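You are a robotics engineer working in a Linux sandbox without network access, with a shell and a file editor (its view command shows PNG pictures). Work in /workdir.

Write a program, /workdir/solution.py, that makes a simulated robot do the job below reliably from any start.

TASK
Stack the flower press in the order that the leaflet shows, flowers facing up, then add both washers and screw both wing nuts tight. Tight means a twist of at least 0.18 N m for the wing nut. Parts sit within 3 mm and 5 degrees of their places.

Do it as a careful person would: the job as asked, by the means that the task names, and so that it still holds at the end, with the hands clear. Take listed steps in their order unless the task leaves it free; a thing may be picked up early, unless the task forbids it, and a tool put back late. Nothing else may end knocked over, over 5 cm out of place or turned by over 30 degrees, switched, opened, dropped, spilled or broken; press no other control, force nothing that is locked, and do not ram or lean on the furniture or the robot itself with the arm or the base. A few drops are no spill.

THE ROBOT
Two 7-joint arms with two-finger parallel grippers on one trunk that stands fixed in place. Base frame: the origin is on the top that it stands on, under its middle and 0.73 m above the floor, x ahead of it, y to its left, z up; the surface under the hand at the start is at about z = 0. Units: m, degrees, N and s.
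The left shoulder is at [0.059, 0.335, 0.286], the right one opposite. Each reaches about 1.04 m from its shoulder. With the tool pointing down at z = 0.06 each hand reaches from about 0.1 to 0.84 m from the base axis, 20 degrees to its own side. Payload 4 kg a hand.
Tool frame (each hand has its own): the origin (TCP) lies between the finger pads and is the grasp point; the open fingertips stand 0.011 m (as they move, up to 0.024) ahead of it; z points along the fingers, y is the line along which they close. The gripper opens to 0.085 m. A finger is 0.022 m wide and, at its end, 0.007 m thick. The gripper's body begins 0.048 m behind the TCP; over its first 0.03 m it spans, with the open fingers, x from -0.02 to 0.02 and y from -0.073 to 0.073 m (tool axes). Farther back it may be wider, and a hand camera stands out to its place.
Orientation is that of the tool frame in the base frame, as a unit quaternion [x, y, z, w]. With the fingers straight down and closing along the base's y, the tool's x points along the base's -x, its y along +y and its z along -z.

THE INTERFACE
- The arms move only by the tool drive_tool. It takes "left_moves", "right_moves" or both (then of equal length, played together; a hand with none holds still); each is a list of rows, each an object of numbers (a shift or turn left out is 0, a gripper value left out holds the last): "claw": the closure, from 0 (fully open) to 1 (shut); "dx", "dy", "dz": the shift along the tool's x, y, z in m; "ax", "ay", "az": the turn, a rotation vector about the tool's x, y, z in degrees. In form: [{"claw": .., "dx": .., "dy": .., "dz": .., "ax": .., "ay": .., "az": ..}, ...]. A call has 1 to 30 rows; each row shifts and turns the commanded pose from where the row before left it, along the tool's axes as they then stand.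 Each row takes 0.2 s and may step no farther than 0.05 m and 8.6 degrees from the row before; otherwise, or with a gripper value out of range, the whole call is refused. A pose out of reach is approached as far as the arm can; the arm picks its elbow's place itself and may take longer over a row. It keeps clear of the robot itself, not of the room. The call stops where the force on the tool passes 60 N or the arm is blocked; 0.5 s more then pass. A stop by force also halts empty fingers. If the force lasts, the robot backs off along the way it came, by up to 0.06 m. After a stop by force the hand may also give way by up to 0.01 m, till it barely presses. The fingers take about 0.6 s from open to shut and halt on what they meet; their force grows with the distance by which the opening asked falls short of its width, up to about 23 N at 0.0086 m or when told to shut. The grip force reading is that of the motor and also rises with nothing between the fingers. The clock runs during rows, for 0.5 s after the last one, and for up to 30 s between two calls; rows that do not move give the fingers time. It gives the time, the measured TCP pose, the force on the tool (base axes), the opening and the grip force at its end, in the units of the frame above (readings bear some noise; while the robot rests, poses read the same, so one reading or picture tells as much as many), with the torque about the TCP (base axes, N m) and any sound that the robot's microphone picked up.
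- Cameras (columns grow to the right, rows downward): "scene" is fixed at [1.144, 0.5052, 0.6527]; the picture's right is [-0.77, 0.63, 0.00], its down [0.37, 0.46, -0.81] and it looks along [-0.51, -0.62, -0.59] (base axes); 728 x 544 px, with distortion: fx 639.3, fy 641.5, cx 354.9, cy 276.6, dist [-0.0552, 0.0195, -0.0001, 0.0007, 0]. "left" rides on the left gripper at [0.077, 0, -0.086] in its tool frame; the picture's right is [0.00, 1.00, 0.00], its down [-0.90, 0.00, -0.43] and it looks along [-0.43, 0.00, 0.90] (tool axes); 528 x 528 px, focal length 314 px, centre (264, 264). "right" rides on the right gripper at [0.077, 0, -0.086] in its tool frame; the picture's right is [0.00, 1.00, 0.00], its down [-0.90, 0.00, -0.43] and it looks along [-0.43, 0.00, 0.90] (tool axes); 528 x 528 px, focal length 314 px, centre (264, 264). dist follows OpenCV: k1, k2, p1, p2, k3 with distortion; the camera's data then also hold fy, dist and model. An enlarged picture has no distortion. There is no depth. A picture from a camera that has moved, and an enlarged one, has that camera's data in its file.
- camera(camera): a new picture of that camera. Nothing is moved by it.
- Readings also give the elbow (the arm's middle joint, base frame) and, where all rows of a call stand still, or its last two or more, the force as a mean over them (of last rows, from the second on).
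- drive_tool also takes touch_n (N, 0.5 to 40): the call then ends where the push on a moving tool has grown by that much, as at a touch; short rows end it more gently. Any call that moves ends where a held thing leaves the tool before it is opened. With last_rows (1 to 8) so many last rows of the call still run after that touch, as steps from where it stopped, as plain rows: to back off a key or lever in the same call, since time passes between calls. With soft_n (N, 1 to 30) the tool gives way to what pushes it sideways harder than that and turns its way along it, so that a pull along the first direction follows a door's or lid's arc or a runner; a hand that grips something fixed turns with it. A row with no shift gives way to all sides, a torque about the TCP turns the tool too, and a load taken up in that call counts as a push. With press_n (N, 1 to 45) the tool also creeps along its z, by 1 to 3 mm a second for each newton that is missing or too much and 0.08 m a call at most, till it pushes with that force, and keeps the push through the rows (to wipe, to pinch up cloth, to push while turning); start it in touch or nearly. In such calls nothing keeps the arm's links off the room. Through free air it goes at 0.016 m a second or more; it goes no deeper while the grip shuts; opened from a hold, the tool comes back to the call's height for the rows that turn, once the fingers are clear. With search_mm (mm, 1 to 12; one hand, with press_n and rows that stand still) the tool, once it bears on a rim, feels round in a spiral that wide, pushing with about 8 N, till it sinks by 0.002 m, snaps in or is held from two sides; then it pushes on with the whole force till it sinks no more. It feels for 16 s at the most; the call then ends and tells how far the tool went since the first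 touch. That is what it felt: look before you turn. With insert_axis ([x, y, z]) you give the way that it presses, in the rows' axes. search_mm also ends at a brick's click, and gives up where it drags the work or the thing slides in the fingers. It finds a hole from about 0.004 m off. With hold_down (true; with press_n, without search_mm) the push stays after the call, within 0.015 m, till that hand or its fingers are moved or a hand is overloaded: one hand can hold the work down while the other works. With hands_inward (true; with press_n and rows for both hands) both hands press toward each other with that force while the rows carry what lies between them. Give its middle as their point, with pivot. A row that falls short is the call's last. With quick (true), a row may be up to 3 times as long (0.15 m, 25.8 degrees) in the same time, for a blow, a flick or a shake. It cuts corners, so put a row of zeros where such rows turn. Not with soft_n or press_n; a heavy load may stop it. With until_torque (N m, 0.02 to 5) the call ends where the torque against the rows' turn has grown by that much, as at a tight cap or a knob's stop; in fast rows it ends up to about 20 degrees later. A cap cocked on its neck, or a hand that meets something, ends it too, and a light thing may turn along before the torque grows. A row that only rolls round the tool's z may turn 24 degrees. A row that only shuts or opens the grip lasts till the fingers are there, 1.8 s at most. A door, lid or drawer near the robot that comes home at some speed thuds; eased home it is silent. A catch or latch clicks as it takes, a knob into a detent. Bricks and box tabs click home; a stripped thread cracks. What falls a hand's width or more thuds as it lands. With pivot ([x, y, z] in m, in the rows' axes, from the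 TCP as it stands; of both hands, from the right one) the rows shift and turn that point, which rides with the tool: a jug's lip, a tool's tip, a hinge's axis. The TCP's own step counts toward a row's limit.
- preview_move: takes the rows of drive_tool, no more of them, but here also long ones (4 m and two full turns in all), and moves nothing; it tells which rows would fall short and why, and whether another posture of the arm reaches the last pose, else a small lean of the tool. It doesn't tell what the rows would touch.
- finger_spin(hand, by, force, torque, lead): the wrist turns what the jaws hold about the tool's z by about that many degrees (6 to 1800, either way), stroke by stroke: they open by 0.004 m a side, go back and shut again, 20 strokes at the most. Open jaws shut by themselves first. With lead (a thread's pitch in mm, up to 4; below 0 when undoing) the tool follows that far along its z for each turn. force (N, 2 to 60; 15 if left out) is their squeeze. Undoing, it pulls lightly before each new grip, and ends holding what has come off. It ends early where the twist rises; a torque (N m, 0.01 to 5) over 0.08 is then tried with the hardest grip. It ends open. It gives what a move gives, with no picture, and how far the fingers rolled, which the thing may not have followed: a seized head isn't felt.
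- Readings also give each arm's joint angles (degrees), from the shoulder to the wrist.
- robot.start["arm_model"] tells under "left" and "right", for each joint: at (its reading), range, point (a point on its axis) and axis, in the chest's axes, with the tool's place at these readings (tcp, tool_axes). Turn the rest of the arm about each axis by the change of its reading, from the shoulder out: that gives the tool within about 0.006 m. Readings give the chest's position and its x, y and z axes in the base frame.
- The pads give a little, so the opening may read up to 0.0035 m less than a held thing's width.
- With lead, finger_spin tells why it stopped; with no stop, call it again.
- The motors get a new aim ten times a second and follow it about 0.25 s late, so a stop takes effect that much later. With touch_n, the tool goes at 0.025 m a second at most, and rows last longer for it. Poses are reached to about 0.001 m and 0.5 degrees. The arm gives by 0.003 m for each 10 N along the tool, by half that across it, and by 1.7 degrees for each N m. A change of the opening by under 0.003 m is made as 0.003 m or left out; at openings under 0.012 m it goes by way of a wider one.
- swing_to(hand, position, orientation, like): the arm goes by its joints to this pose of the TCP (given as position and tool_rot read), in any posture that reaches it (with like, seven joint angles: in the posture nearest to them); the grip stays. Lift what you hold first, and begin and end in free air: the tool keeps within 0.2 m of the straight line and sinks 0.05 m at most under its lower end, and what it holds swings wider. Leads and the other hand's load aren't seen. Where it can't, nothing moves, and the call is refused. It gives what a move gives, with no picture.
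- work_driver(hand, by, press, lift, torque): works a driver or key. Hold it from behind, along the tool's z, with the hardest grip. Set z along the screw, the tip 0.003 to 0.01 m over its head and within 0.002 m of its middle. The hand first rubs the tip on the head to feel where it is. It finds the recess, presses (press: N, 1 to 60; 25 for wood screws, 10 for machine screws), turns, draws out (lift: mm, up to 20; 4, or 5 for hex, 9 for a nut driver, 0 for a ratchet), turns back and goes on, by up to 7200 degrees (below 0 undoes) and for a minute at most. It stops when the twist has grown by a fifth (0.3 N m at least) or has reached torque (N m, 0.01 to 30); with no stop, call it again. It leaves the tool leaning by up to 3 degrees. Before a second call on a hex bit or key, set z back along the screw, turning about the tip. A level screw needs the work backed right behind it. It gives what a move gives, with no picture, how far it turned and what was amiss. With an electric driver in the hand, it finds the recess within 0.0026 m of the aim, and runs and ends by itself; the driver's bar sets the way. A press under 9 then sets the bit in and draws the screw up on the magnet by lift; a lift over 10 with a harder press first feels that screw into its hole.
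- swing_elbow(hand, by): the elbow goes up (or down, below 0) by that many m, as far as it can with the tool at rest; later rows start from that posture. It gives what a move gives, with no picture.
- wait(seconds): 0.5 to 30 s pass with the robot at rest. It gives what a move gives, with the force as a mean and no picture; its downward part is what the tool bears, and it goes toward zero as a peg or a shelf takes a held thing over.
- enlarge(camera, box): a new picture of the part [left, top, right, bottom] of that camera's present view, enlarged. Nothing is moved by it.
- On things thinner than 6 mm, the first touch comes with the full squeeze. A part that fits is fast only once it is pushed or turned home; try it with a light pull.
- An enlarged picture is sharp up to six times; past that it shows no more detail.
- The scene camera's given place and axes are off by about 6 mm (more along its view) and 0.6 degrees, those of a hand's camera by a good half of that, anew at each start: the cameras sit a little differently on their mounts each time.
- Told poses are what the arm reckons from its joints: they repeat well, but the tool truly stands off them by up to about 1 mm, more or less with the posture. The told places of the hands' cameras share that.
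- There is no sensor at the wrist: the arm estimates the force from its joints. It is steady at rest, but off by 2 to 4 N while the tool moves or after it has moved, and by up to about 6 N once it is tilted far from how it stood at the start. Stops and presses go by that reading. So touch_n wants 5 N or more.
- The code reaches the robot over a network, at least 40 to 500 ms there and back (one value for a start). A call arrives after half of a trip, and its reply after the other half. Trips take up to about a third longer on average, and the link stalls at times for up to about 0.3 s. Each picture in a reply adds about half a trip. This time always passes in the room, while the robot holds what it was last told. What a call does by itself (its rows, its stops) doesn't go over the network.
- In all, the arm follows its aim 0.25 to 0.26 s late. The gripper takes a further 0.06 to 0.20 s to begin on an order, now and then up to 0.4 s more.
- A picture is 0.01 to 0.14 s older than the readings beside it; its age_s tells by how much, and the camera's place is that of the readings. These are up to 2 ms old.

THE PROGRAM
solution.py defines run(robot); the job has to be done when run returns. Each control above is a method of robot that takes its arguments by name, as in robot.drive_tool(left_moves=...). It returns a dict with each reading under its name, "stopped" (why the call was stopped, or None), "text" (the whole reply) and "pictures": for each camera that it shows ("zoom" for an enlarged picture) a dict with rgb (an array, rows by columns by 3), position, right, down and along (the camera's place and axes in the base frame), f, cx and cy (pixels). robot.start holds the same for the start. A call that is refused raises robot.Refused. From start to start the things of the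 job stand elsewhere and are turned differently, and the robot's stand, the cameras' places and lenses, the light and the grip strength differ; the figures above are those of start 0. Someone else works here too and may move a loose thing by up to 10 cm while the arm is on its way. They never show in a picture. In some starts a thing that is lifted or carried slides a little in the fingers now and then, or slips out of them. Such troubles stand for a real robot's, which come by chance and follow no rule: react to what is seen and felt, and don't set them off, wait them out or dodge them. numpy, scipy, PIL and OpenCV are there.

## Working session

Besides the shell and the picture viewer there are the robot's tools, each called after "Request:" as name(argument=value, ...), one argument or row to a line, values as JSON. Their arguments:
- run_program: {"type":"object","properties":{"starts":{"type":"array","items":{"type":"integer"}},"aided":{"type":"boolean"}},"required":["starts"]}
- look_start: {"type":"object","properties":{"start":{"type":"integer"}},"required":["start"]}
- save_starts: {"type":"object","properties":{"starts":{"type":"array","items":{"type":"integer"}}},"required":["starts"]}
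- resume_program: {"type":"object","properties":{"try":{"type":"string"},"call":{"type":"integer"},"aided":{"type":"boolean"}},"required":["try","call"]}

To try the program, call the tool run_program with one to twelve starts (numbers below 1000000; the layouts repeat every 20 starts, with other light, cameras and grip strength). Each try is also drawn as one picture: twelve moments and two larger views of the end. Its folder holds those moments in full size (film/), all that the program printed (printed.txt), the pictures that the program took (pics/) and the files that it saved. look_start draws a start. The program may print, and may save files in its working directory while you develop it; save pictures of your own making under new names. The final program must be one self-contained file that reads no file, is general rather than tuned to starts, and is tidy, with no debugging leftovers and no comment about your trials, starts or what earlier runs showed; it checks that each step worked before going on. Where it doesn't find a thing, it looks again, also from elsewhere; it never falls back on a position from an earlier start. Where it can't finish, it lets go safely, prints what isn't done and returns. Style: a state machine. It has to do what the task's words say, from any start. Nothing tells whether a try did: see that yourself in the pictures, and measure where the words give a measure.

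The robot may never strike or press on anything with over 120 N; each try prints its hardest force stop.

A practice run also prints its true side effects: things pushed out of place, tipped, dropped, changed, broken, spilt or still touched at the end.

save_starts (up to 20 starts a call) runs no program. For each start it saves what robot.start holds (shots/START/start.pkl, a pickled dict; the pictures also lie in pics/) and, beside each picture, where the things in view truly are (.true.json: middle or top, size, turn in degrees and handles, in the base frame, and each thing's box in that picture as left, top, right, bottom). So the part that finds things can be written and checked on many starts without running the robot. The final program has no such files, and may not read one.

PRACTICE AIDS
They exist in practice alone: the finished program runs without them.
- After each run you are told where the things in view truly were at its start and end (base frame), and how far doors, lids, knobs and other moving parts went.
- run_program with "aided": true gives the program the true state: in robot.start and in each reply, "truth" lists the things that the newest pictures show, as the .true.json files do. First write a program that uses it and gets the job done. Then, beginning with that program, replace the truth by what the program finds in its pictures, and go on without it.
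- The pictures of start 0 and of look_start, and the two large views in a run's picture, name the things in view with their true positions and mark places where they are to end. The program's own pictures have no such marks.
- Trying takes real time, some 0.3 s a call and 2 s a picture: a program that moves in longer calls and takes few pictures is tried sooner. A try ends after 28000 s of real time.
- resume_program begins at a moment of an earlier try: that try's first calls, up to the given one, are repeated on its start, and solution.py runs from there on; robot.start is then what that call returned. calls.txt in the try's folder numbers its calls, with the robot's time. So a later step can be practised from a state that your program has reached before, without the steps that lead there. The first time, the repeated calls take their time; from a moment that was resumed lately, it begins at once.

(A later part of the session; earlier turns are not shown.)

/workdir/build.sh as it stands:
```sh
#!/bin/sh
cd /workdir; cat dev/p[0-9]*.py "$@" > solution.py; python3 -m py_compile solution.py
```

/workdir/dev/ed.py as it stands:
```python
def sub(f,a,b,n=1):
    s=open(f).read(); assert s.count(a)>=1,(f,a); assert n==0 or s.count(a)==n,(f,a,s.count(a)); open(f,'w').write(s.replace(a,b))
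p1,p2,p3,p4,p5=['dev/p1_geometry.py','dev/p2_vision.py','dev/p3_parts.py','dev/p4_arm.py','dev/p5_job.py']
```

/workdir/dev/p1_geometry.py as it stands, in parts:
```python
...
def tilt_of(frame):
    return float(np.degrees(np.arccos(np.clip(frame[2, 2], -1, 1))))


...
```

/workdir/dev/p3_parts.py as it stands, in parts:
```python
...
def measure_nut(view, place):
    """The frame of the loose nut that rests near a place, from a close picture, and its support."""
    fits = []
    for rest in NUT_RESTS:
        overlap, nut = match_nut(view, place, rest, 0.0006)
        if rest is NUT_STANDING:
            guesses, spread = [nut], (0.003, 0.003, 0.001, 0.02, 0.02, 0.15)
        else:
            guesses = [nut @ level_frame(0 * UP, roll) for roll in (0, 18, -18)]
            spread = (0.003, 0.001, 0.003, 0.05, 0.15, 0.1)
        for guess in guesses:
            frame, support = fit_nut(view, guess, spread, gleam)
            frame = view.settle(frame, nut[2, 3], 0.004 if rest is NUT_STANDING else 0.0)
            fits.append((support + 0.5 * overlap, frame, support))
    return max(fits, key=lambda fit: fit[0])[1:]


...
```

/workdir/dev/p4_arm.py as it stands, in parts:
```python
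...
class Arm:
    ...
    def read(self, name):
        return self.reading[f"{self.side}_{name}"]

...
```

```bash
cd /workdir && sed -n 400,700p dev/p5_job.py
```

```text
        mishap, self.mishap = self.mishap, None
        for look in range(0 if mishap is not None and board_margin(self.room.board, mishap) > -0.1 else 1, 4):
            if look:
                self.search_places.append(self.search_places.pop(0))
            spot = apply(self.room.board, (self.search_places[0] * (1 + 3 * abs(aside)), aside, 0)) if look else mishap
            self.take_stock(self.look_over(spot), spot, 0.5)
            if self.in_stock():
                return self.next_step
        self.false_leads.clear()
        lid = next((part for part in self.loose if part.kind == "lid"), None)
        if lid is None or self.setbacks % 3:
            raise Setback(f"no {self.wanted} is in sight")
        self.loose.append(Part(self.wanted, translated(lid.frame, -THICKNESS["lid"] * UP), under="lid"))
        return self.take_plate

    # -- states: the plates

    def stack_goals(self, kind):
        """Where a plate goes on the press, as (frame, cost); the prints are all to point one way."""
        top = self.room.stack_top + THICKNESS[kind]
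        either_way = kind == "spacer" or not set(self.stacked) & set(FLOWERS)
        return [(self.room.on_press(top), 0.0), (self.room.on_press(top, 180.0), 0.0 if either_way else 2.0)]

    def rail_goals(self, kind):
        """Free places on the rails, as (frame, cost); best are those from which the press is easily reached."""
        goals = []
        for place in self.vacated:
            plate = Part(kind, translated(place, THICKNESS[kind] * UP))
            if not any(other.kind in KIT and plate.overlap(other, 0.02)[0] > 0 for other in self.loose):
                for turn in (0.0, 180.0):
                    turned = Part(kind, plate.frame @ level_frame(0 * UP, turn))
                    goals.append((turned.frame, min(0.7 - self.best(self.stacking_plans(turned))[1], 6.0)))
        return goals

    def carrying_plans(self, plate, goals, then):
        floor = self.room.floor_under(plate.centre)
        for arm, side, lean in itertools.product(self.arms, (0, 180), LEANS):
            grip = plate_grip(plate, floor, plate.yaw + side, lean)
            for goal, cost in goals:
                laid = pose_for(invert(tool_frame(grip)) @ plate.frame, goal)
                yield Plan(arm, [over(grip), grip, moved(laid, 0.005 * UP), raised(laid, CARRY_Z)], PLATE_OPENING,
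                           cost + abs(lean) / 60 + 0.1 * (lean < 0), plate, then)

    def stacking_plans(self, plate):
        """A plate that lies on or against the press goes before others of its kind."""
        for plan in self.carrying_plans(plate, self.stack_goals(plate.kind), self.thread_plate):
            if plan.arm.mount is not None:
                viewpoints = press_viewpoints(self.room.press[:3, 3], *plan.poses[2][3:])
                plan.poses.append(viewpoints[plan.arm.ease(viewpoints, PLATE_OPENING).argmax()])
                plan.cost += 0.5 * max(1.7 - plate.score, 0.0) - 5.0 * (self.stack_overlap(plate) > 0)
                yield plan

    def take_plate(self):
        """Take the next plate, or first one that lies on it; one that is far from the press is laid nearer."""
        plans = [plan for plate in self.in_stock() if not self.cover_of(plate) for plan in self.stacking_plans(plate)]
        if self.best(plans)[1] < -1.0:
            for plate in self.in_stock():
                plate = self.cover_of(plate) or plate
                plans += self.carrying_plans(plate, [(goal, cost + 1.0) for goal, cost in self.rail_goals(plate.kind)], self.put_down)
        plan = self.choose(plans)
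        plate = self.approach(plan, 0.015)
        if plate is None or self.cover_of(plate) or abs(wrap(plate.yaw - plan.part.yaw, 180)) > 15:
            return self.next_step
        arm, floor, room_at = self.arm, self.room.floor_under(plate.centre), self.ground_around(plate)
        azimuth, lean = plan.poses[1][3] + wrap(plate.yaw - plan.poses[1][3], 180), plan.poses[1][4]
        grips = [plate_grip(plate, floor, azimuth, lean, offset) for offset in (0.0, 0.012, -0.012, 0.024, -0.024)]
        clear = [grip for grip in grips if room_at(finger_prints(grip, PLATE_OPENING, PLATE_SIZE[1])).min() > 0.001]
        grip = clear[0] if clear else plate_grip(plate, floor, azimuth, lean, overhang=0.0)
        note('grip', grip, len(clear), gap(grip, grips[0]))
        arm.move(moved(grip, 0.022 * UP))
        if not arm.move(grip, touch_n=6):
            arm.move(moved(arm.pose, 0.0035 * UP))
        if abs(plate.centre[2] - THICKNESS[plate.kind] - RAIL_Z) < 0.002 and tilt_of(plate.frame) < 2.5:
            self.vacated.append(level_frame(at_height(plate.centre, RAIL_Z), plate.yaw))
        self.pick_up(plate, PLATE_SIZE[1] - 0.004, PLATE_SIZE[1] + 0.002)
        return plan.then

    def thread_plate(self):
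        """Measure the bolts and the plate in the hand from one place, then lower the plate over the bolts."""
        arm, load, room = self.arm, self.arm.load, self.room
        thickness, spread = THICKNESS[self.wanted], (0.006, 0.002, 0.004, 0.03, 0.1, 0.03)
        plans = []
        for goal, cost in self.stack_goals(self.wanted):
            laid = pose_for(load.frame, goal)
            plans += [Plan(arm, [viewpoint, moved(laid, 0.005 * UP), raised(laid, CARRY_Z)], PLATE_OPENING, cost)
                      for viewpoint in press_viewpoints(room.press[:3, 3], *laid[3:])]
        view = self.go(self.choose(plans)).arm.look()
        self.sight_bolts(view)
        frame = find_held_plate(view, view.tool @ load.frame, spread)
        holes = [hole for hole in apply(frame, [(HOLE_X, 0, 0), (-HOLE_X, 0, 0)]) if view.sees(hole)[0]]
        frame, support = fit_plate(view, frame, spread, [arm.look_closely(hole, 0.012) for hole in holes])
        note('in hand', slip_text(view.tool @ load.frame, frame), support)
        if support < 0.7:
            raise Setback(f"the {self.wanted} cannot be made out in the hand")
        load.frame = invert(view.tool) @ frame
        turn = 0.0 if frame[:3, 0] @ room.press[:3, 0] > 0 else 180.0
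        above = pose_for(load.frame, room.on_press(BOLT_TOP_Z + thickness + 0.002, turn))
        aim = arm.close_in(above)
        free = arm.move(moved(aim, -0.007 * UP), touch_n=6)
        view = arm.look()
        frame, support = fit_plate(view, view.tool @ load.frame, spread)
        note('entered', slip_text(view.tool @ load.frame, frame), support)
        load.frame = invert(view.tool) @ frame
        if not free or apply(frame, [(HOLE_X, 0, -thickness), (-HOLE_X, 0, -thickness)])[:, 2].max() > BOLT_TOP_Z - 0.0018:
            raise Setback(f"the {self.wanted} did not go over the bolts")
        tips = lowest_fingertip(above, PLATE_SIZE[1])
        arm.move(moved(above, (room.stack_top + 0.001 - min(tips, BOLT_TOP_Z + 0.001)) * UP), touch_n=6)
        rep(arm, 'down')
        arm.release(PLATE_OPENING, CARRY_Z + 0.012)
        return self.check_stack

    def check_stack(self):
        """Tell from the top of the stack whether the next plate is on it."""
        view, room = self.arm.look(), self.room
        for kind, z in ((self.wanted, room.stack_top + THICKNESS[self.wanted]), (self.stacked[-1], room.stack_top)):
            frame, support = fit_plate(view, room.on_press(z), (0.003, 0.003, 0.005, 0.03, 0.05, 0.03))
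            seen, turn = name_plate(view, frame, board_colour_in(view, room.board))
            note('top', kind, seen, turn, slip_text(room.on_press(z), frame), support)
            if seen != kind or support < 0.6 or tilt_of(frame) > 2.5 or np.linalg.norm((frame - room.on_press(z))[:3, 3]) > 0.004:
                continue
            if kind != self.wanted:
                return self.search
            if kind in FLOWERS and not set(self.stacked) & set(FLOWERS):
                room.press = room.on_press(BOARD_Z, turn)
            return self.step_done()
        self.setbacks += 1
        return self.locate_press

    # -- states: the washers

    def washer_plans(self, washer, arms):
        floor, room_at = self.room.floor_under(washer.centre), self.ground_around(washer)
        for arm, lean in itertools.product(arms, (0, 10, -10, 20, 30)):
            at_bolt = self.best([Plan(arm, bolt_poses(self.bolt, 0.019 * UP, azimuth, lean), WASHER_OPENING)
                                 for azimuth in range(0, 360, 45)], 0.05)[0]
            for azimuth in range(0, 360, 10) if at_bolt and arm.mount is not None else ():
                grip = pinch(washer.centre - 0.005 * UP, floor - 0.0005, 2 * WASHER_RADIUS, azimuth, lean)
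                room = room_at(finger_prints(grip, WASHER_OPENING, 2 * WASHER_RADIUS))
                cost = abs(lean) / 60 + 2.0 * (room < 0.001).any() + np.maximum(1 - room / 0.008, 0).mean() * 4
                yield Plan(arm, [over(grip), grip], WASHER_OPENING, cost - washer.score, washer)

    def take_washer(self):
        washer = self.approach(self.choose([plan for part in self.in_stock() for plan in self.washer_plans(part, self.arms)]), 0.015)
        if washer is None:
            return self.next_step
        arm = self.arm
        zoom = arm.look_closely(washer.centre, 0.02)
        place, score = seek(zoom, WASHER_OUTLINE, washer.centre, 0.006, 0.00015)
        washer.frame, support = fit_washer(zoom, level_frame(place, 0.0), (0.004, 0.004, 0.008, 0.03, 0.03))
        for support_z in (RAIL_Z, self.room.floor_under(washer.centre)):
            washer.frame = zoom.settle(washer.frame, support_z + WASHER_THICKNESS, 0.003)
        note('washer', place, score, washer.centre, tilt_of(washer.frame), support)
        if support < 0.6:
            return self.dismiss(washer)
        grip = self.go(self.choose(self.washer_plans(washer, [arm]))).poses[1]
        aim = arm.close_in(moved(grip, 0.008 * UP), (0.012, 0.0))
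        if not arm.move(moved(aim, -0.008 * UP), touch_n=6):
            arm.move(moved(arm.pose, 0.001 * UP))
        washer.frame = level_frame(washer.centre, grip[3])
        self.pick_up(washer, 2 * WASHER_RADIUS - 0.0035, 2 * WASHER_RADIUS + 0.0015)
        return self.thread_washer

    def fit_held_washer(self, zoom):
        load = self.arm.load
        place, _ = seek(zoom, WASHER_OUTLINE, apply(zoom.tool, load.frame[:3, 3]), 0.006, 0.00015)
        fits = [fit_washer(zoom, frame, (0.003, 0.001, 0.003, 0.05, 0.15))
                for frame in (zoom.tool @ load.frame, rigid((zoom.tool @ load.frame)[:3, :3], place))]
        return self.update_load(zoom, *max(fits, key=lambda fit: fit[1]))

    def thread_washer(self):
        arm, load = self.arm, self.arm.load
        viewpoint = self.go(self.choose([Plan(arm, bolt_poses(self.bolt, load.frame[:3, 3], azimuth, arm.pose[4]), WASHER_OPENING)
                                         for azimuth in arm.pose[3] + np.arange(0, 360, 15)])).poses[0]
        zoom = arm.look_closely([self.bolt, apply(arm.frame, load.frame[:3, 3])], 0.014)
        if not self.sight_bolt(zoom):
            raise Setback("the bolt is not in sight")
        self.fit_held_washer(zoom)
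        lean = viewpoint[4] + np.clip(lean_to_level(load.frame) - viewpoint[4], -15, 15)
        aim = arm.close_in(pose_with(load.frame[:3, 3], self.bolt + (WASHER_THICKNESS + 0.002) * UP, viewpoint[3], lean),
                           (0.008, 0.004, 0.0))
        depth = np.clip(lowest_fingertip(arm.pose, 2 * WASHER_RADIUS) - self.room.stack_top - 0.0005, 0.006, 0.009)
        arm.move(moved(aim, -depth * UP), touch_n=5)
        rep(arm, 'entered')
        frame = self.fit_held_washer(arm.look_closely(apply(arm.frame, load.frame[:3, 3]), 0.014))
        if gap(frame[:3, 3], self.bolt) > 0.0025 or frame[2, 3] > BOLT_TOP_Z - 0.0005:
            raise Setback("the washer did not go over the bolt")
        arm.release(WASHER_OPENING, CARRY_Z)
        arm.move(viewpoint)
        return self.check_washer

    def check_washer(self):
        zoom = self.arm.look_closely(self.bolt - 0.005 * UP, 0.02)
        if not self.sight_bolt(zoom):
            self.setbacks += 1
            return self.locate_press
        place, score = seek(zoom, ring_outline(WASHER_RADIUS), at_height(self.bolt, self.seat), 0.004, 0.00015)
        note('washer on the lid', (place - self.bolt)[:2] * 1000, score)
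        if score > 0.5 and gap(place, self.bolt) < 0.002:
            return self.step_done()
        self.setbacks += 1
        return self.search

    # -- states: the wing nuts

    def stroke_plans(self, arm, azimuths, sweeps=(180.0,)):
        """Ways to turn the nut on the bolt: the poses are one above it, then those of a stroke."""
        place = at_height(self.bolt, self.seat + 0.0025)
        for azimuth, sweep in itertools.product(azimuths, sweeps) if arm.mount is not None and arm is not self.room.holder else ():
            poses = [pinch(place, 0.0, 2 * HUB_RADIUS, azimuth - turn) for turn in np.arange(0.0, sweep + 1, STROKE_STEP)]
            wrist = np.abs(arm.posture(np.array(poses))[0][:, 6] - 15).max()
            yield Plan(arm, [raised(poses[0], NUT_VIEW_Z), *poses], NUT_OPENING, (180 - sweep) / 60 + max(wrist - 95, 0) / 150)

    def go_over_nut(self):
        self.go(self.choose([plan for arm in self.arms for plan in self.stroke_plans(arm, range(0, 360, 20), (180.0, 90.0))]))

    def nut_plans(self, nut):
        """Ways to lift a nut that stands, to stand up one that lies, or to move one to where there is room for that."""
        floor, room_at, corners = self.room.floor_under(nut.centre), self.ground_around(nut), nut.corners()
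        axis, standing = heading(bearing(nut.frame[:3, 2])), tilt_of(nut.frame) < 15
        landing = nut.centre - np.outer((0.008, 0.018, 0.028), axis)
        room_to_stand = floor == BOARD_Z and min(room_at(landing).min(), board_margin(self.room.board, landing).min() - 0.008) > 0.008

        def plan(arm, grip, opening, width, cost, then):
            tight = room_at(finger_prints(grip, opening, width)) < 0.002
            return Plan(arm, [over(grip), grip], opening, cost + 2.5 * tight.any() + 4 * tight.mean() - nut.score, nut, then)

        for arm in self.arms:
            can_screw = self.best(self.stroke_plans(arm, range(0, 360, 20)), 0.0)[0] is not None
            for turn in (0, 180):
                if standing and can_screw:
                    grip = pinch(at_height(nut.centre, floor + 0.003), 0.0, 2 * HUB_RADIUS, nut.yaw + turn)
                    yield plan(arm, grip, HUB_OPENING, 2 * HUB_RADIUS, 0.0, self.lift_nut)
                elif not standing and room_to_stand:
                    place = at_height(apply(nut.frame, WING_TIP * UP) - 0.008 * axis, floor + 0.0012)
                    grip = pinch(place, 0.0, 2 * WING_RADIUS, bearing(axis) + turn)
                    yield plan(arm, grip, NUT_OPENING, 2 * HUB_RADIUS, 0.0 if can_screw else 0.3, self.stand_nut)
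            for turn, lean in itertools.product(range(0, 360, 15), (0, 15, -15)):
                extent = (corners - nut.centre) @ heading(nut.yaw + turn + 90)
                place = at_height(nut.centre + heading(nut.yaw + turn + 90) * (extent.min() + extent.max()) / 2, 0.0)
                grip = pinch(place, floor + 0.001, np.ptp(extent), nut.yaw + turn, lean)
                cost = 1.2 + 0.5 * abs(np.sin(np.radians(2 * turn))) + abs(lean) / 50
                yield plan(arm, grip, np.ptp(extent) + 0.009, np.ptp(extent), cost, self.shift_nut)

    def take_nut(self):
        """Measure a loose nut from close by and bring the open fingers down beside it."""
        nut = self.approach(self.choose([plan for part in self.in_stock() for plan in self.nut_plans(part)]), 0.035)
        if nut is None:
            return self.next_step
        arm, floor = self.arm, self.room.floor_under(nut.centre)
        frame, support = measure_nut(arm.look_closely(nut.centre, 0.03), at_height(nut.centre, floor))
        note('nut', nut_middle(frame), bearing(frame[:3, 0]), tilt_of(frame), frame[2, 0], support)
        if support < 0.6:
            return self.dismiss(nut)
        nut.frame = frame
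        plan = self.choose(self.nut_plans(nut))
        if plan.arm is not arm:
            return self.take_nut
        grip = self.go(plan).poses[1]
        aim = arm.close_in(moved(grip, 0.02 * UP), (0.006, 0.0))
        if not arm.move(moved(aim, -0.02 * UP), touch_n=5):
            if arm.pose[2] > grip[2] + 0.004:
                raise Setback("the fingers met something beside the nut")
            arm.move(moved(arm.pose, 0.001 * UP))
        self.loose.sort(key=lambda part: part is not nut)
        return plan.then

    def stand_nut(self):
        """Fingers that close slowly on the wings of a lying nut wedge it up onto its hub."""
        arm, grip = self.arm, pose_of(self.arm.aim)
        arm.play(arm.rows_open(0.034, 0.030, 0.026, 0.022, 0.018))
        arm.move(moved(grip, 0.005 * UP))
        arm.play(arm.rows_open(0.0))
        rep(arm, 'wedged')
        arm.play(arm.rows_open(0.017))
        arm.release(NUT_OPENING, CARRY_Z)
        return self.take_nut

    def shift_nut(self):
        self.pick_up(self.loose[0], 0.002, 2 * WING_RADIUS + 0.003)
        return self.put_down

    def lift_nut(self):
        self.pick_up(self.loose[0], *HUB_WIDTHS)
        return self.start_nut

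    def start_nut(self):
        """Set the nut on the bolt and turn it half a turn about its own axis under a light push."""
        arm, load = self.arm, self.arm.load
        plans = list(self.stroke_plans(arm, range(0, 360, 10)))
        for plan in plans:
            plan.poses[0] = bolt_poses(self.bolt, load.frame[:3, 3], plan.poses[0][3], 0.0)[0] + (0, 0, 0.006, 0, 0)
        azimuth = self.go(self.choose(plans)).poses[0][3]
        if not self.sight_bolt(arm.look_closely(self.bolt, 0.014)):
            raise Setback("the bolt is not in sight")
        zoom = arm.look_closely(nut_middle(arm.frame @ load.frame), 0.02)
        self.update_load(zoom, *find_held_nut(zoom, load.frame))
        if abs(lean_to_level(load.frame)) > 5 or abs(load.frame[0, 3]) > 0.006:
            return self.put_down
        foot = load.frame[:3, 3]
        aim = arm.close_in(pose_with(foot, self.bolt + 0.002 * UP, azimuth), (0.008, 0.004, 0.0))
        arm.move(moved(aim, -0.01 * UP), touch_n=5)
```

```bash
cd /workdir && sed -n 700,930p dev/p5_job.py; cat dev/dbg.py; cat /tmp/mn.py
```

```text
        arm.move(moved(aim, -0.01 * UP), touch_n=5)
        place = at_height(apply(tool_frame(aim), foot), apply(arm.frame, foot)[2])
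        note('nut on the bolt', (place - self.bolt) * 1000)
        if place[2] > BOLT_TOP_Z - 0.001:
            raise Setback("the nut did not go onto the bolt")
        arm.play(arm.rows_to(*[pose_with(foot, place - 0.004 * UP, azimuth - turn) for turn in range(0, 181, 30)]))
        rep(arm, 'started')
        arm.load = None
        self.leave_nut(raised(aim, NUT_VIEW_Z))
        return self.screw_nut

    def leave_nut(self, start):
        """Take the push off the nut, open, and turn back to where the stroke began."""
        arm = self.arm
        turned = (start[3] - pose_of(arm.aim)[3] + 45) % 360 - 45
        rows = arm.rows_relax() + arm.rows_open(NUT_OPENING)
        arm.play(rows + arm.rows_to(raised(pose_of(arm.aim), start[2])) + arm.rows_roll(-turned))

    def grip_hub(self, pose):
        self.arm.play(self.arm.rows_to(pose) + self.arm.rows_open(0.0))
        if not HUB_WIDTHS[0] < self.arm.opening < HUB_WIDTHS[1]:
            raise Setback("the fingers missed the nut's hub")

    def sight_nut_on_bolt(self):
        """The frame of the nut on the bolt now worked on, or None."""
        nut = find_nut_on_bolt(self.arm.look_closely(self.bolt, 0.03), self.bolt, self.seat)
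        if nut is not None:
            note('nut on bolt', (nut[:3, 3] - at_height(self.bolt, self.seat)) * 1000, bearing(nut[:3, 0]), tilt_of(nut))
            self.room.press = translated(self.room.press, at_height(nut[:3, 3] - self.bolt, 0.0))
            self.room.post_radius, self.room.post_top = WING_RADIUS, self.seat + NUT_HEIGHT
            self.nutted.add(self.end)
        return nut

    def wings_to_press(self, nut):
        return bearing(nut[:3, 0]) - bearing(self.room.press[:3, 0])

    def plan_stroke(self, nut):
        """Go over the nut with the fingers either side of its wings; gives the poses of the stroke from there."""
        wings = bearing(nut[:3, 0])
        return self.go(self.choose(self.stroke_plans(self.arm, (wings, wings + 180), (180.0, 135.0, 90.0, 45.0)))).poses[1:]

    def screw_nut(self):
        """Look at the nut: one that is as it was when tight is done, one that stands high is run down by a few strokes."""
        arm, nut = self.arm, self.sight_nut_on_bolt()
        if nut is None:
            self.nutted.discard(self.end)
            self.setbacks += 1
            return self.search if self.sight_bolt(arm.look_closely(self.bolt, 0.014)) else self.locate_press
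        note('eased', self.wings_to_press(nut), self.tight_at)
        if self.end in self.tight_at and -10 < wrap(self.wings_to_press(nut) - self.tight_at[self.end], 180) < EASED_BY:
            return self.step_done()
        free_strokes = int((nut[2, 3] - self.seat - 0.0007) / (THREAD_PITCH / 2))
        if free_strokes < 1:
            return self.hold_press
        poses = self.plan_stroke(nut)
        sweep = poses[0][3] - poses[-1][3]
        for _ in range(min(free_strokes, 4) if sweep > 179 else 1):
            self.grip_hub(poses[0])
            arm.play(arm.rows_advance(0.008) + arm.rows_roll(sweep))
            note('stroke', stroke_text(arm))
            self.leave_nut(poses[0])
        arm.move(raised(poses[0], NUT_VIEW_Z))
        return self.screw_nut

    def holding_plans(self):
        """Ways for a slanted hand to press on the far half of the lid that leave the other room for strokes."""
        room = self.room
        places, far_bolt = apply(room.on_press(room.stack_top), HOLDING_SPOTS * self.end), bolt_top(room.press, -self.end)
        for holder, turner in itertools.permutations(self.arms):
            turns = np.array([plan.poses[1] for plan in self.stroke_plans(turner, range(0, 360, 15), [0.0])])
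            if not len(turns):
                continue
            ease, bodies = turner.ease(turns, NUT_OPENING), turner.body(turns, NUT_OPENING)
            poses = np.array([pinch(place, room.stack_top, 0.0, azimuth, lean)
                              for place, azimuth, lean in itertools.product(places, range(0, 360, 15), HOLDING_LEANS)])
            for pose in poses[holder.ease(poses, 0.0) > -0.3]:
                finger = apply(tool_frame(pose), np.outer(np.linspace(-0.02, 0.024, 12), UP)) - far_bolt
                to_far_nut = np.maximum(np.hypot(*finger.T[:2]) - WING_RADIUS, finger[:, 2] + BOLT_TOP_Z - room.post_top).min()
                free = np.minimum(ease, elbow_room(bodies, holder.body(pose[None], 0.0)))
                widest = np.min([np.roll(free, k) for k in range(16)], axis=0).max()
                if to_far_nut > 0.015:
                    yield Plan(holder, [raised(pose, CARRY_Z + 0.015), pose], 0.0, 1.0 - min(widest, 1.0) + 3.0 * (widest < 0))

    def hold_press(self):
        """The press would spin before a nut got tight, so one hand holds it down while the other turns."""
        pose = self.go(self.choose(self.holding_plans())).poses[1]
        holder = self.arm
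        holder.move(moved(pose, 0.008 * UP))
        tare = np.array(holder.read("ft_force"))
        holder.move(moved(pose, -0.005 * UP), touch_n=6)
        rep(holder, 'touch')
        holder.bear_down(HOLDING_FORCE, tare)
        if abs(holder.pose[2] - pose[2]) > 0.005 or holder.read("ft_force")[2] - tare[2] < HOLDING_FORCE - 8:
            self.press_in_doubt = True
            raise Setback("the fingers did not come down on the lid")
        self.room.holder = holder
        self.go_over_nut()
        return self.tighten_nut

    def let_go_of_press(self):
        if self.room.holder is not None:
            self.arm.park()
            self.arm, self.room.holder = self.room.holder, None
            self.arm.release(0.0, CARRY_Z + 0.015)

    def tighten_nut(self):
        """Give the nut one stroke in steps, which get small once its hub slips between the fingers.

        A tight nut stands still and its wings prise the fingers apart. That takes 0.4 N m or more,
        well over the 0.18 N m asked for, and it also limits the twist.
        """
        arm, holder, nut = self.arm, self.room.holder, self.sight_nut_on_bolt()
        if nut is None:
            raise Setback("the nut is not in sight")
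        poses, tight = self.plan_stroke(nut), False
        self.grip_hub(poses[0])
        width, tare = arm.opening, arm.read("torque")[2]
        sweep, step = poses[0][3] - poses[-1][3], STROKE_STEP
        while sweep > 1 and not tight:
            arm.play(arm.rows_roll(min(step, sweep)))
            sweep -= step
            note(stroke_text(arm), 'holder', np.array(arm.reading[f"{holder.side}_position"]) * 1000, arm.reading[f"{holder.side}_ft_force"])
            if arm.reading[f"{holder.side}_ft_force"][2] < holder.read("ft_force")[2] - HOLDING_FORCE / 2:
                raise Setback("the press is no longer held")
            if abs(arm.opening - width) > 0.0002:
                step = STROKE_STEP / 4
            tight = arm.opening > TIGHT_OPENING or arm.read("torque")[2] - tare > TIGHT_TWIST
        if tight:
            arm.play(arm.rows_roll(-STROKE_STEP / 4))
        self.leave_nut(raised(poses[0], NUT_VIEW_Z))
        return self.check_nut if tight else self.tighten_nut

    def check_nut(self):
        """Note how the tight nut stands. Work on one nut can ease the other, so both come up again."""
        nut = self.sight_nut_on_bolt()
        if nut is None or nut[2, 3] > self.seat + 0.0015:
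            raise Setback("the nut is not down on its washer")
        self.let_go_of_press()
        if not self.sight_press(self.look_over(self.room.press[:3, 3])):
            self.press_in_doubt = True
            raise Setback("the press is not in sight")
        self.tight_at[self.end] = self.wings_to_press(nut)
        if self.done < MOST_STEPS:
            self.steps[self.done + 1:] = [("nut", -self.end), ("nut", self.end)]
        return self.step_done()

    # -- states: setting things right

    def ground_goals(self, nut):
        """Places with room all round for a nut, as (frame, cost)."""
        spots = at_height(nut.centre, BOARD_Z) + box_corners(*2 * [np.arange(-0.16, 0.17, 0.01)], [0.0])
        room = np.minimum(self.ground_around(nut)(spots), board_margin(self.room.board, spots) - 0.01)
        room = np.minimum(room, self.room.to_press(spots) - 0.02)
        seen = np.all([nut.view.sees(spots + 0.025 * heading(angle)) for angle in (0, 90, 180, 270)], axis=0)
        costs = 60 * np.maximum(0.042 - room, 0) + 2 * np.linalg.norm(spots - self.room.press[:3, 3], axis=1) + 1.0 * ~seen
        lifted = translated(nut.frame, -at_height(nut.centre, self.room.floor_under(nut.centre)))
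        return [(level_frame(spots[k], turn) @ lifted, costs[k]) for k in np.argsort(costs)[:60:3] for turn in range(0, 360, 45)]

    def put_down(self):
        """Lay down what the hand holds: a plate on free rails, a nut on bare board, a washer where it was."""
        arm, load = self.arm, self.arm.load
        kind, opening = load.part.kind, min(arm.opening + 0.014, FULL_OPENING)
        goals = self.ground_goals(load.part) if kind == "nut" else self.rail_goals(kind) if kind in KIT else []
        plans = []
        for goal, cost in [*goals, (load.part.frame, 8.0)]:
            pose = pose_for(load.frame, goal)
            plans.append(Plan(arm, [raised(pose, max(pose[2] + 0.02, CARRY_Z)), pose], opening, cost, Part(kind, goal)))
        plan = self.go(self.choose(plans))
        arm.move(moved(plan.poses[1], 0.012 * UP))
        arm.move(moved(plan.poses[1], -0.003 * UP), touch_n=5)
        rep(arm, 'put down')
        arm.release(opening, CARRY_Z)
        self.loose.append(plan.part)
        return self.next_step

    def revisit_press(self):
        """Go to where the present step's place on the press can be checked."""
        along = bearing(self.room.press[:3, 0])
        if self.wanted == "nut":
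            self.go_over_nut()
            return self.screw_nut
        if self.wanted == "washer":
            self.go(self.choose([Plan(arm, bolt_poses(self.bolt, 0.02 * UP, azimuth, lean)[:1], FULL_OPENING, abs(lean) / 60)
                                 for arm, azimuth, lean in itertools.product(self.arms, range(0, 360, 30), LEANS) if arm.mount is not None]))
            return self.check_washer
        self.go(self.choose([Plan(arm, press_viewpoints(self.room.press[:3, 3], along + turn, lean, [0.0], [0.09]), FULL_OPENING, abs(lean) / 60)
                             for arm, turn, lean in itertools.product(self.arms, range(0, 360, 45), LEANS) if arm.mount is not None]))
        return self.check_stack

    def recover(self):
        """After a setback: try again with what the hand holds or lay it down; with an empty hand, look afresh."""
        arm = self.arm
        if arm.load is not None:
            arm.rise()
            kind = arm.load.part.kind
            if kind != self.wanted or arm.mount is None or self.setbacks % 3 == 0 or kind == "nut" and arm.opening > HUB_WIDTHS[1]:
                self.press_in_doubt = True
                return self.put_down
            return {"washer": self.thread_washer, "nut": self.start_nut}.get(kind, self.thread_plate)
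        self.mishap = arm.pose[:3]
        arm.release(min(arm.opening + 0.014, FULL_OPENING), CARRY_Z)
        self.press_in_doubt |= self.room.holder is not None
        self.let_go_of_press()
        if self.to_calibrate or self.press_in_doubt or self.done == len(self.steps):
            return self.next_step
        return self.revisit_press

    def finish(self):
        """Leave the hands empty and clear, and say what is not done."""
        tidying = [self.put_down] if self.arm.load else []
        tidying += [lambda: self.arm.release(min(self.arm.opening + 0.014, FULL_OPENING), CARRY_Z), self.let_go_of_press]
        tidying += [arm.park for arm in self.arms]
        for tidy in tidying:
            try:
                tidy()
            except (Setback, self.robot.Refused) as setback:
                print(f"Setback: {setback}.")
        if not self.steps:
            print("Not done: the leaflet could not be read, so nothing is assembled.")
        elif self.done < len(self.steps):
            print("Not done:", ", ".join(f"tighten nut {1 + (end < 0)}" if kind == "nut" else f"add {kind}"
                                         for kind, end in dict.fromkeys(self.steps[self.done:])))
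        else:
            print("The press is stacked and both wing nuts are tight.")


def run(robot):
    job = Job(robot)
    job.run(job.next_step)
# dev only
import pickle,time
np.set_printoptions(precision=4,suppress=True,linewidth=200)
def rep(a,tag=''):
    p=a.pose
    print('    ',tag,a.side[0],'p',(p[:3]*1000).round(1),p[3:].round(1),'err',((a.frame-a.aim)[:3,3]*1000).round(1),'F',a.read('ft_force'),'w',a.opening,(a.reading['stopped'] or '')[:90],a.reading.get('sound') or '',flush=True)
def note(*a): print('    ',*[np.round(x,3) if isinstance(x,(float,np.floating,np.ndarray)) else x for x in a],flush=True)
def note_state(job,state):
    if state.__name__!='next_step': print('>',state.__name__,job.steps[job.done] if job.done<len(job.steps) else '','t',getattr(job.robot,'clock',0),'n',getattr(job.robot,'n',0),'cpu %.0f'%time.process_time(),flush=True)
def slip_text(a,b):
    s=invert(a)@b
    return '%s %s'%((s[:3,3]*1000).round(1),np.degrees(cv2.Rodrigues(s[:3,:3])[0].ravel()).round(1))
def stock_text(found): return ' | '.join('%s %.0f,%.0f,%.1f y%.0f t%.0f s%.2f%s'%(p.kind,*(p.centre*1000),p.yaw,tilt_of(p.frame),p.score,' under '+p.under if p.under else '') for p in found)
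def posture_text(a):
    q=np.array(a.read('joint angles')); S=np.arange(-90,91,2.)
    s=S[np.argmin([np.linalg.norm(a.posture(a.pose,x)[1]-a.read('elbow')) for x in S])]
    return 'q %s %s swivel %d %s'%(a.side[0],q.round().astype(int).tolist(),s,slip_text(a.aim,a.frame))
def stroke_text(a):
    T=[(t['centre'],t['yaw']) for t in a.reading.get('truth') or [] if ('nut' in t['name'] and t['centre'][2]>0.04 and gap(t['centre'],a.pose)<0.03) or 'base' in t['name']]
    return '%s az %.0f F %s Tz %.2f w %.1f %s %s'%((a.pose[:3]*1000).round(1),a.pose[3],a.read('ft_force'),a.read('torque')[2],a.opening*1000,T or '',a.reading.get('sound') or '')
_n=[0]; _shown=[]
def show(views,pts,frame,support=None): _shown[:]=[views,pts,frame,support]
def save_shown(name):
    views,pts,frame,support=_shown; ims=[]
    for v in views:
        im=np.clip(v.rgb*(0.6+0.4*v.clear[...,None]),0,255).astype(np.uint8)[:,:,::-1].copy()
        for i,u in enumerate(v.project(apply(frame,pts))):
            s=1 if support is None else support[i]
            if abs(u).max()<5000: cv2.circle(im,(int((u[0]-.5)*16),int((u[1]-.5)*16)),16,(0,255,0) if s==1 else (0,0,255) if s==0 else (255,0,0),-1,cv2.LINE_AA,4)
        ims.append(im)
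    cv2.imwrite(name,np.hstack(ims))
def truth_survey(job,truth):
    job.loose=[]
    for t in truth:
        n=t['name']; c=np.array(t['centre'])
        if 'leaflet' in n: job.room.leaflet=level_frame(at_height(c,0)+0.0965*heading(t['yaw']-90),t['yaw'])
        elif n=='press base': job.room.press=level_frame(at_height(c,BOARD_Z),t['yaw'])
        elif n=='washer': job.loose.append(Part('washer',level_frame(at_height(c,0.0166),0.)))
        elif n=='wing nut': job.loose.append(Part('nut',level_frame(at_height(c,BOARD_Z),t['yaw']-90)@NUT_LYING))
        else:
            k='spacer' if 'spacer' in n else 'lid' if 'lid' in n else n.split()[0]
            job.loose.append(Part(k,level_frame(at_height(c,t['foot_top_z'][0]+THICKNESS[k]),t['yaw'])))
    job.plan_steps(['spacer','fern','spacer','poppy','spacer','marigold','spacer','lavender','spacer','lid'])
def dump(job):
    if not hasattr(job.robot,'n'): return ''
    st={k:v for k,v in job.__dict__.items() if k not in('arms','room','robot','overview','arm','to_calibrate','loose','random')}
    st['loose']=[(p.kind,p.frame,p.score,p.under) for p in job.loose]
    arms=[{k:v for k,v in a.__dict__.items() if k not in('room','robot','lens','load')} for a in job.arms]
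    for a in arms: a['reading']={k:v for k,v in a['reading'].items() if k not in('pictures','text','truth','arm_model')}
    lens=[{k:v for k,v in a.lens.__dict__.items() if k not in('rgb','clear')} for a in job.arms]
    name='job%d.pkl'%job.robot.n
    pickle.dump((st,arms,job.room.__dict__,lens,job.arms.index(job.arm)),open(name,'wb'))
    return name
def restore(robot,name):
    st,arms,room,lens,active=pickle.load(open(name,'rb'))
    job=Job.__new__(Job); job.misses=0; job.tight_at={}; job.__dict__.update(st); job.robot=robot; job.room=Room(); job.room.__dict__.update(room); job.room.holder=None
    job.loose=[Part(*p) for p in st['loose']]; job.arms=[]; job.to_calibrate=[]; job.random=np.random.default_rng(0)
    for d,l in zip(arms,lens):
        a=Arm.__new__(Arm); a.__dict__.update(d); a.robot=robot; a.room=job.room; a.load=None; job.arms.append(a)
        a.lens=View.__new__(View); a.lens.__dict__.update(l)
    job.arm=job.arms[active]
    return job
class Counted:
    def __init__(s,r,n=0): s.r=r; s.n=n; s.start=r.start; s.Refused=r.Refused; s.clock=0
    def __getattr__(s,k):
        f=getattr(s.r,k)
        def g(**kw):
            s.n+=1; s.last=f(**kw); s.clock=s.last.get('clock',s.clock)
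            if s.last.get('sound'): print('     SOUND',s.last['sound'])
            return s.last
        return g
def run(robot):
    job=Job(Counted(robot)); job.run(job.next_step)
exec(open('dev/lib.py').read())
class R: start=None
job=restore(R,'runs/028_start106/job325.pkl')
def armview(job,f,k,opening=0.042):
    a=job.arms[k]; a.reading=dict(a.reading); a.reading[a.side+'_gripper_width']=opening
    return a._view(load(f))
P='runs/028_start106/pics/'
import glob
names=sorted(int(f.split('/')[-1][:3]) for f in glob.glob(P+'*_zoom.png'))
print(names[-45:])
for n,k,c in ((576,1,(.533,-.103)),(602,0,(.535,-.101)),(558,1,(.516,-.104)),(544,1,(.476,-.094)),(373,1,(.239,.004)),(388,1,(.309,.013)),(406,1,(.307,-.008))):
    if n not in names: continue
    v=armview(job,P+'%d_zoom.png'%n,k)
    for g in (brassiness,gleam):
        old=gleam; gleam=g
        f,s=measure_nut(v,at_height(c,BOARD_Z)); gleam=old
        print(n,g.__name__,nut_middle(f)*1000,round(bearing(f[:3,0]),1),round(tilt_of(f),1),round(s,2))
```

```bash
cd /workdir && cp -r dev dev_ctx8 && python3 - <<'E'
exec(open('dev/ed.py').read())
sub('dev/p3_parts.py',"fits.append((support + 0.5 * overlap, frame, support))","fits.append((support + 0.5 * overlap - abs(tilt_of(frame) - tilt_of(rest)) / 100, frame, support))")
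E
cat dev/ed.py; ./build.sh dev/dbg.py; sed -i 's/(388,1/(387,1/' /tmp/mn.py; python3 /tmp/mn.py; cat /tmp/mn2.py; time python3 /tmp/hold.py
```

```text
def sub(f,a,b,n=1):
    s=open(f).read(); assert s.count(a)>=1,(f,a); assert n==0 or s.count(a)==n,(f,a,s.count(a)); open(f,'w').write(s.replace(a,b))
p1,p2,p3,p4,p5=['dev/p1_geometry.py','dev/p2_vision.py','dev/p3_parts.py','dev/p4_arm.py','dev/p5_job.py']
[323, 332, 338, 342, 345, 355, 360, 365, 372, 387, 403, 414, 415, 424, 441, 457, 466, 477, 489, 502, 514, 527, 534, 544, 558, 576, 588, 589, 602, 610, 611, 618, 636, 654, 663, 672, 684, 698, 711, 725, 737, 746, 756, 767, 774]
576 brassiness [ 535.0136 -101.2475   16.9994] 25.5 0.7 0.6
576 gleam [ 535.0224 -101.2815   16.9969] 25.5 1.5 0.86
602 brassiness [ 535.1633 -101.349    16.9968] 26.4 1.5 0.77
602 gleam [ 535.005  -101.419    16.9976] 26.1 1.3 0.8
558 brassiness [ 516.712  -104.2235   13.8476] -85.4 89.9 0.88
558 gleam [ 516.6556 -104.2423   14.0074] -85.2 90.0 0.91
544 brassiness [476.339  -96.7642   7.7519] -87.4 91.0 0.93
544 gleam [476.4241 -96.4916   8.4569] -87.6 90.9 0.92
387 brassiness [308.9069  10.9242  10.0365] 171.8 86.9 0.98
387 gleam [308.9069  10.9242  10.0365] 171.8 86.9 0.98
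exec(open('dev/lib.py').read())
class R: start=None
job=restore(R,'runs/028_start106/job325.pkl')
def armview(job,f,k,opening=0.042):
    a=job.arms[k]; a.reading=dict(a.reading); a.reading[a.side+'_gripper_width']=opening
    return a._view(load(f))
P='runs/028_start106/pics/'
for n,k,c in ((558,1,(.516,-.104)),(544,1,(.476,-.094)),(372,1,(.239,.004)),(387,1,(.309,.013)),(403,1,(.307,-.008)),(576,1,(.533,-.103))):
    view=armview(job,P+'%d_zoom.png'%n,k); place=at_height(c,BOARD_Z)
    for r,rest in enumerate(NUT_RESTS):
        overlap, nut = match_nut(view, place, rest, 0.0006)
        if rest is NUT_STANDING:
            guesses, spread = [nut], (0.003, 0.003, 0.001, 0.02, 0.02, 0.15)
        else:
            guesses = [nut @ level_frame(0 * UP, roll) for roll in (0, 18, -18)]
            spread = (0.003, 0.001, 0.003, 0.05, 0.15, 0.1)
        o=[]
        for g in (brassiness,gleam):
            for guess in guesses:
                f, s = fit_nut(view, guess, spread,g)
                o.append('y%.0f t%.0f r%.2f z%.0f s%.2f'%(bearing(f[:3,0]),tilt_of(f),f[2,0],nut_middle(f)[2]*1000,s))
            o.append('||')
        print(n,r,'ov%.2f'%overlap,' | '.join(o))
 0 Hl [150 -55] e0.55 w0.60 q[33, 53, -18, 103, 144, 38, 33] routes 23 13 866888888 0.6s || Hl [195 -45] e1.14 w0.76 q[56, 69, -16, 45, 65, 69, 76] routes 20 18 846688888 0.7s
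 1 Hr [270 -60] e0.80 w1.00 q[-3, 58, -17, 94, -69, 48, -37] routes 19 14 888888668 0.8s || Hr [195 -50] e1.09 w1.00 q[43, 46, -20, 117, 119, 50, 30] routes 23 16 888888666 0.9s
 2 Hr [315 -60] e0.81 w0.99 q[-12, 66, -16, 70, -23, 91, -35] routes 12 21 888886688 0.9s || Hl [150 -30] e0.77 w0.75 q[52, 41, -22, 103, 74, 33, 80] routes 25 13 466688884 0.8s
 3 Hl [195 -50] e0.62 w0.76 q[56, 68, -16, 52, 72, 68, 68] routes 20 19 846688888 0.7s || Hl [150 -55] e0.85 w0.87 q[32, 52, -19, 107, 147, 40, 30] routes 23 13 866888888 0.6s
 4 Hr [255 -50] e0.30 w0.50 q[-4, 45, -21, 124, -106, 31, -9] routes 17 16 888888668 0.9s || Hr [180 -55] e0.75 w1.00 q[60, 49, -19, 120, 99, 67, 17] routes 22 17 888888668 1.0s
 5 Hl [225 -30] e1.26 w0.76 q[50, 51, -19, 78, 46, 71, 47] routes 18 17 446688888 1.0s || Hl [ 45 -55] e0.85 w0.97 q[8, 72, -15, 46, -31, 91, -54] routes 16 19 886668888 0.9s
 6 Hr [270 -55] e0.58 w1.00 q[-7, 50, -19, 116, -79, 40, -21] routes 17 16 888888668 0.9s || Hr [180 -50] e0.72 w1.00 q[61, 46, -21, 120, 93, 62, 21] routes 22 18 888888668 1.0s
 7 Hr [105  70] e0.71 w1.00 q[-14, 66, -16, 86, -51, 71, 146] routes 17 18 888888668 0.9s || Hl [210 -40] e1.05 w0.89 q[56, 50, -19, 89, 60, 68, 41] routes 19 17 446688888 1.0s
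 8 Hr [270 -50] e0.91 w0.52 q[-4, 51, -19, 99, -59, 40, -46] routes 17 16 888888668 0.8s || Hr [195 -40] e0.71 w1.00 q[37, 40, -23, 120, 109, 40, 40] routes 23 17 888888466 0.9s
 9 Hl [210 -45] e0.70 w1.00 q[47, 47, -20, 103, 72, 65, 33] routes 18 20 886688888 0.9s || Hr [105  70] e1.02 w1.00 q[-3, 68, -15, 77, -58, 69, 140] routes 20 16 888888668 0.9s
10 Hr [180 -60] e0.80 w1.00 q[55, 52, -18, 122, 108, 71, 12] routes 22 19 888888668 0.9s || Hr [255 -55] e0.68 w1.00 q[-11, 49, -19, 119, -95, 37, -12] routes 16 16 888888668 0.9s
11 Hr [270 -60] e0.74 w1.00 q[-13, 54, -18, 110, -71, 48, -23] routes 16 16 888888668 0.9s || Hr [180 -50] e0.71 w1.00 q[53, 45, -21, 124, 101, 61, 18] routes 21 18 888888668 1.0s
12 Hr [270 -60] e0.80 w1.00 q[-3, 54, -18, 109, -80, 45, -22] routes 17 15 888888668 1.0s || Hr [195 -50] e0.77 w1.00 q[53, 45, -21, 123, 114, 56, 23] routes 23 16 888888668 1.0s
13 Hr [270 -55] e0.62 w1.00 q[-17, 50, -19, 116, -67, 43, -23] routes 16 17 888886668 0.9s || Hl [180 -55] e0.83 w1.00 q[64, 49, -19, 119, 96, 67, 17] routes 21 17 886688888 1.0s
14 Hr [270 -60] e0.72 w1.00 q[-13, 54, -18, 109, -71, 48, -24] routes 18 16 888888668 0.9s || Hr [180 -50] e0.72 w1.00 q[53, 45, -21, 124, 101, 61, 19] routes 22 18 888888668 1.0s
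15 Hr [270 -60] e0.80 w1.00 q[0, 56, -17, 99, -78, 45, -30] routes 20 14 888888668 0.9s || Hr [195 -55] e0.84 w1.00 q[53, 50, -19, 116, 117, 59, 24] routes 24 16 888888666 1.0s
16 Hr [270 -60] e0.80 w1.00 q[-3, 52, -18, 122, -93, 44, -5] routes 18 15 888886668 1.0s || Hr [180 -60] e0.77 w1.00 q[74, 53, -18, 115, 90, 74, 14] routes 23 16 888888668 1.0s
17 Hr [180 -60] e0.71 w1.00 q[62, 53, -18, 115, 100, 71, 16] routes 23 17 888888668 1.0s || Hr [240 -50] e0.14 w0.54 q[4, 43, -21, 136, -151, 39, 16] routes 17 16 888888668 0.9s
18 Hr [165 -60] e0.76 w1.00 q[53, 52, -18, 123, 96, 73, 8] routes 20 17 888888668 1.0s || Hl [105 -60] e1.06 w1.00 q[0, 53, -18, 115, -108, 41, -7] routes 16 17 886688888 1.0s
19 Hr [270 -55] e0.72 w1.00 q[-12, 48, -20, 123, -79, 40, -14] routes 16 16 888886688 1.0s || Hr [180 -40] e0.65 w1.00 q[56, 38, -24, 125, 88, 53, 26] routes 21 19 888888666 1.0s
real	1m56.328s
user	2m1.025s
sys	0m1.546s
```

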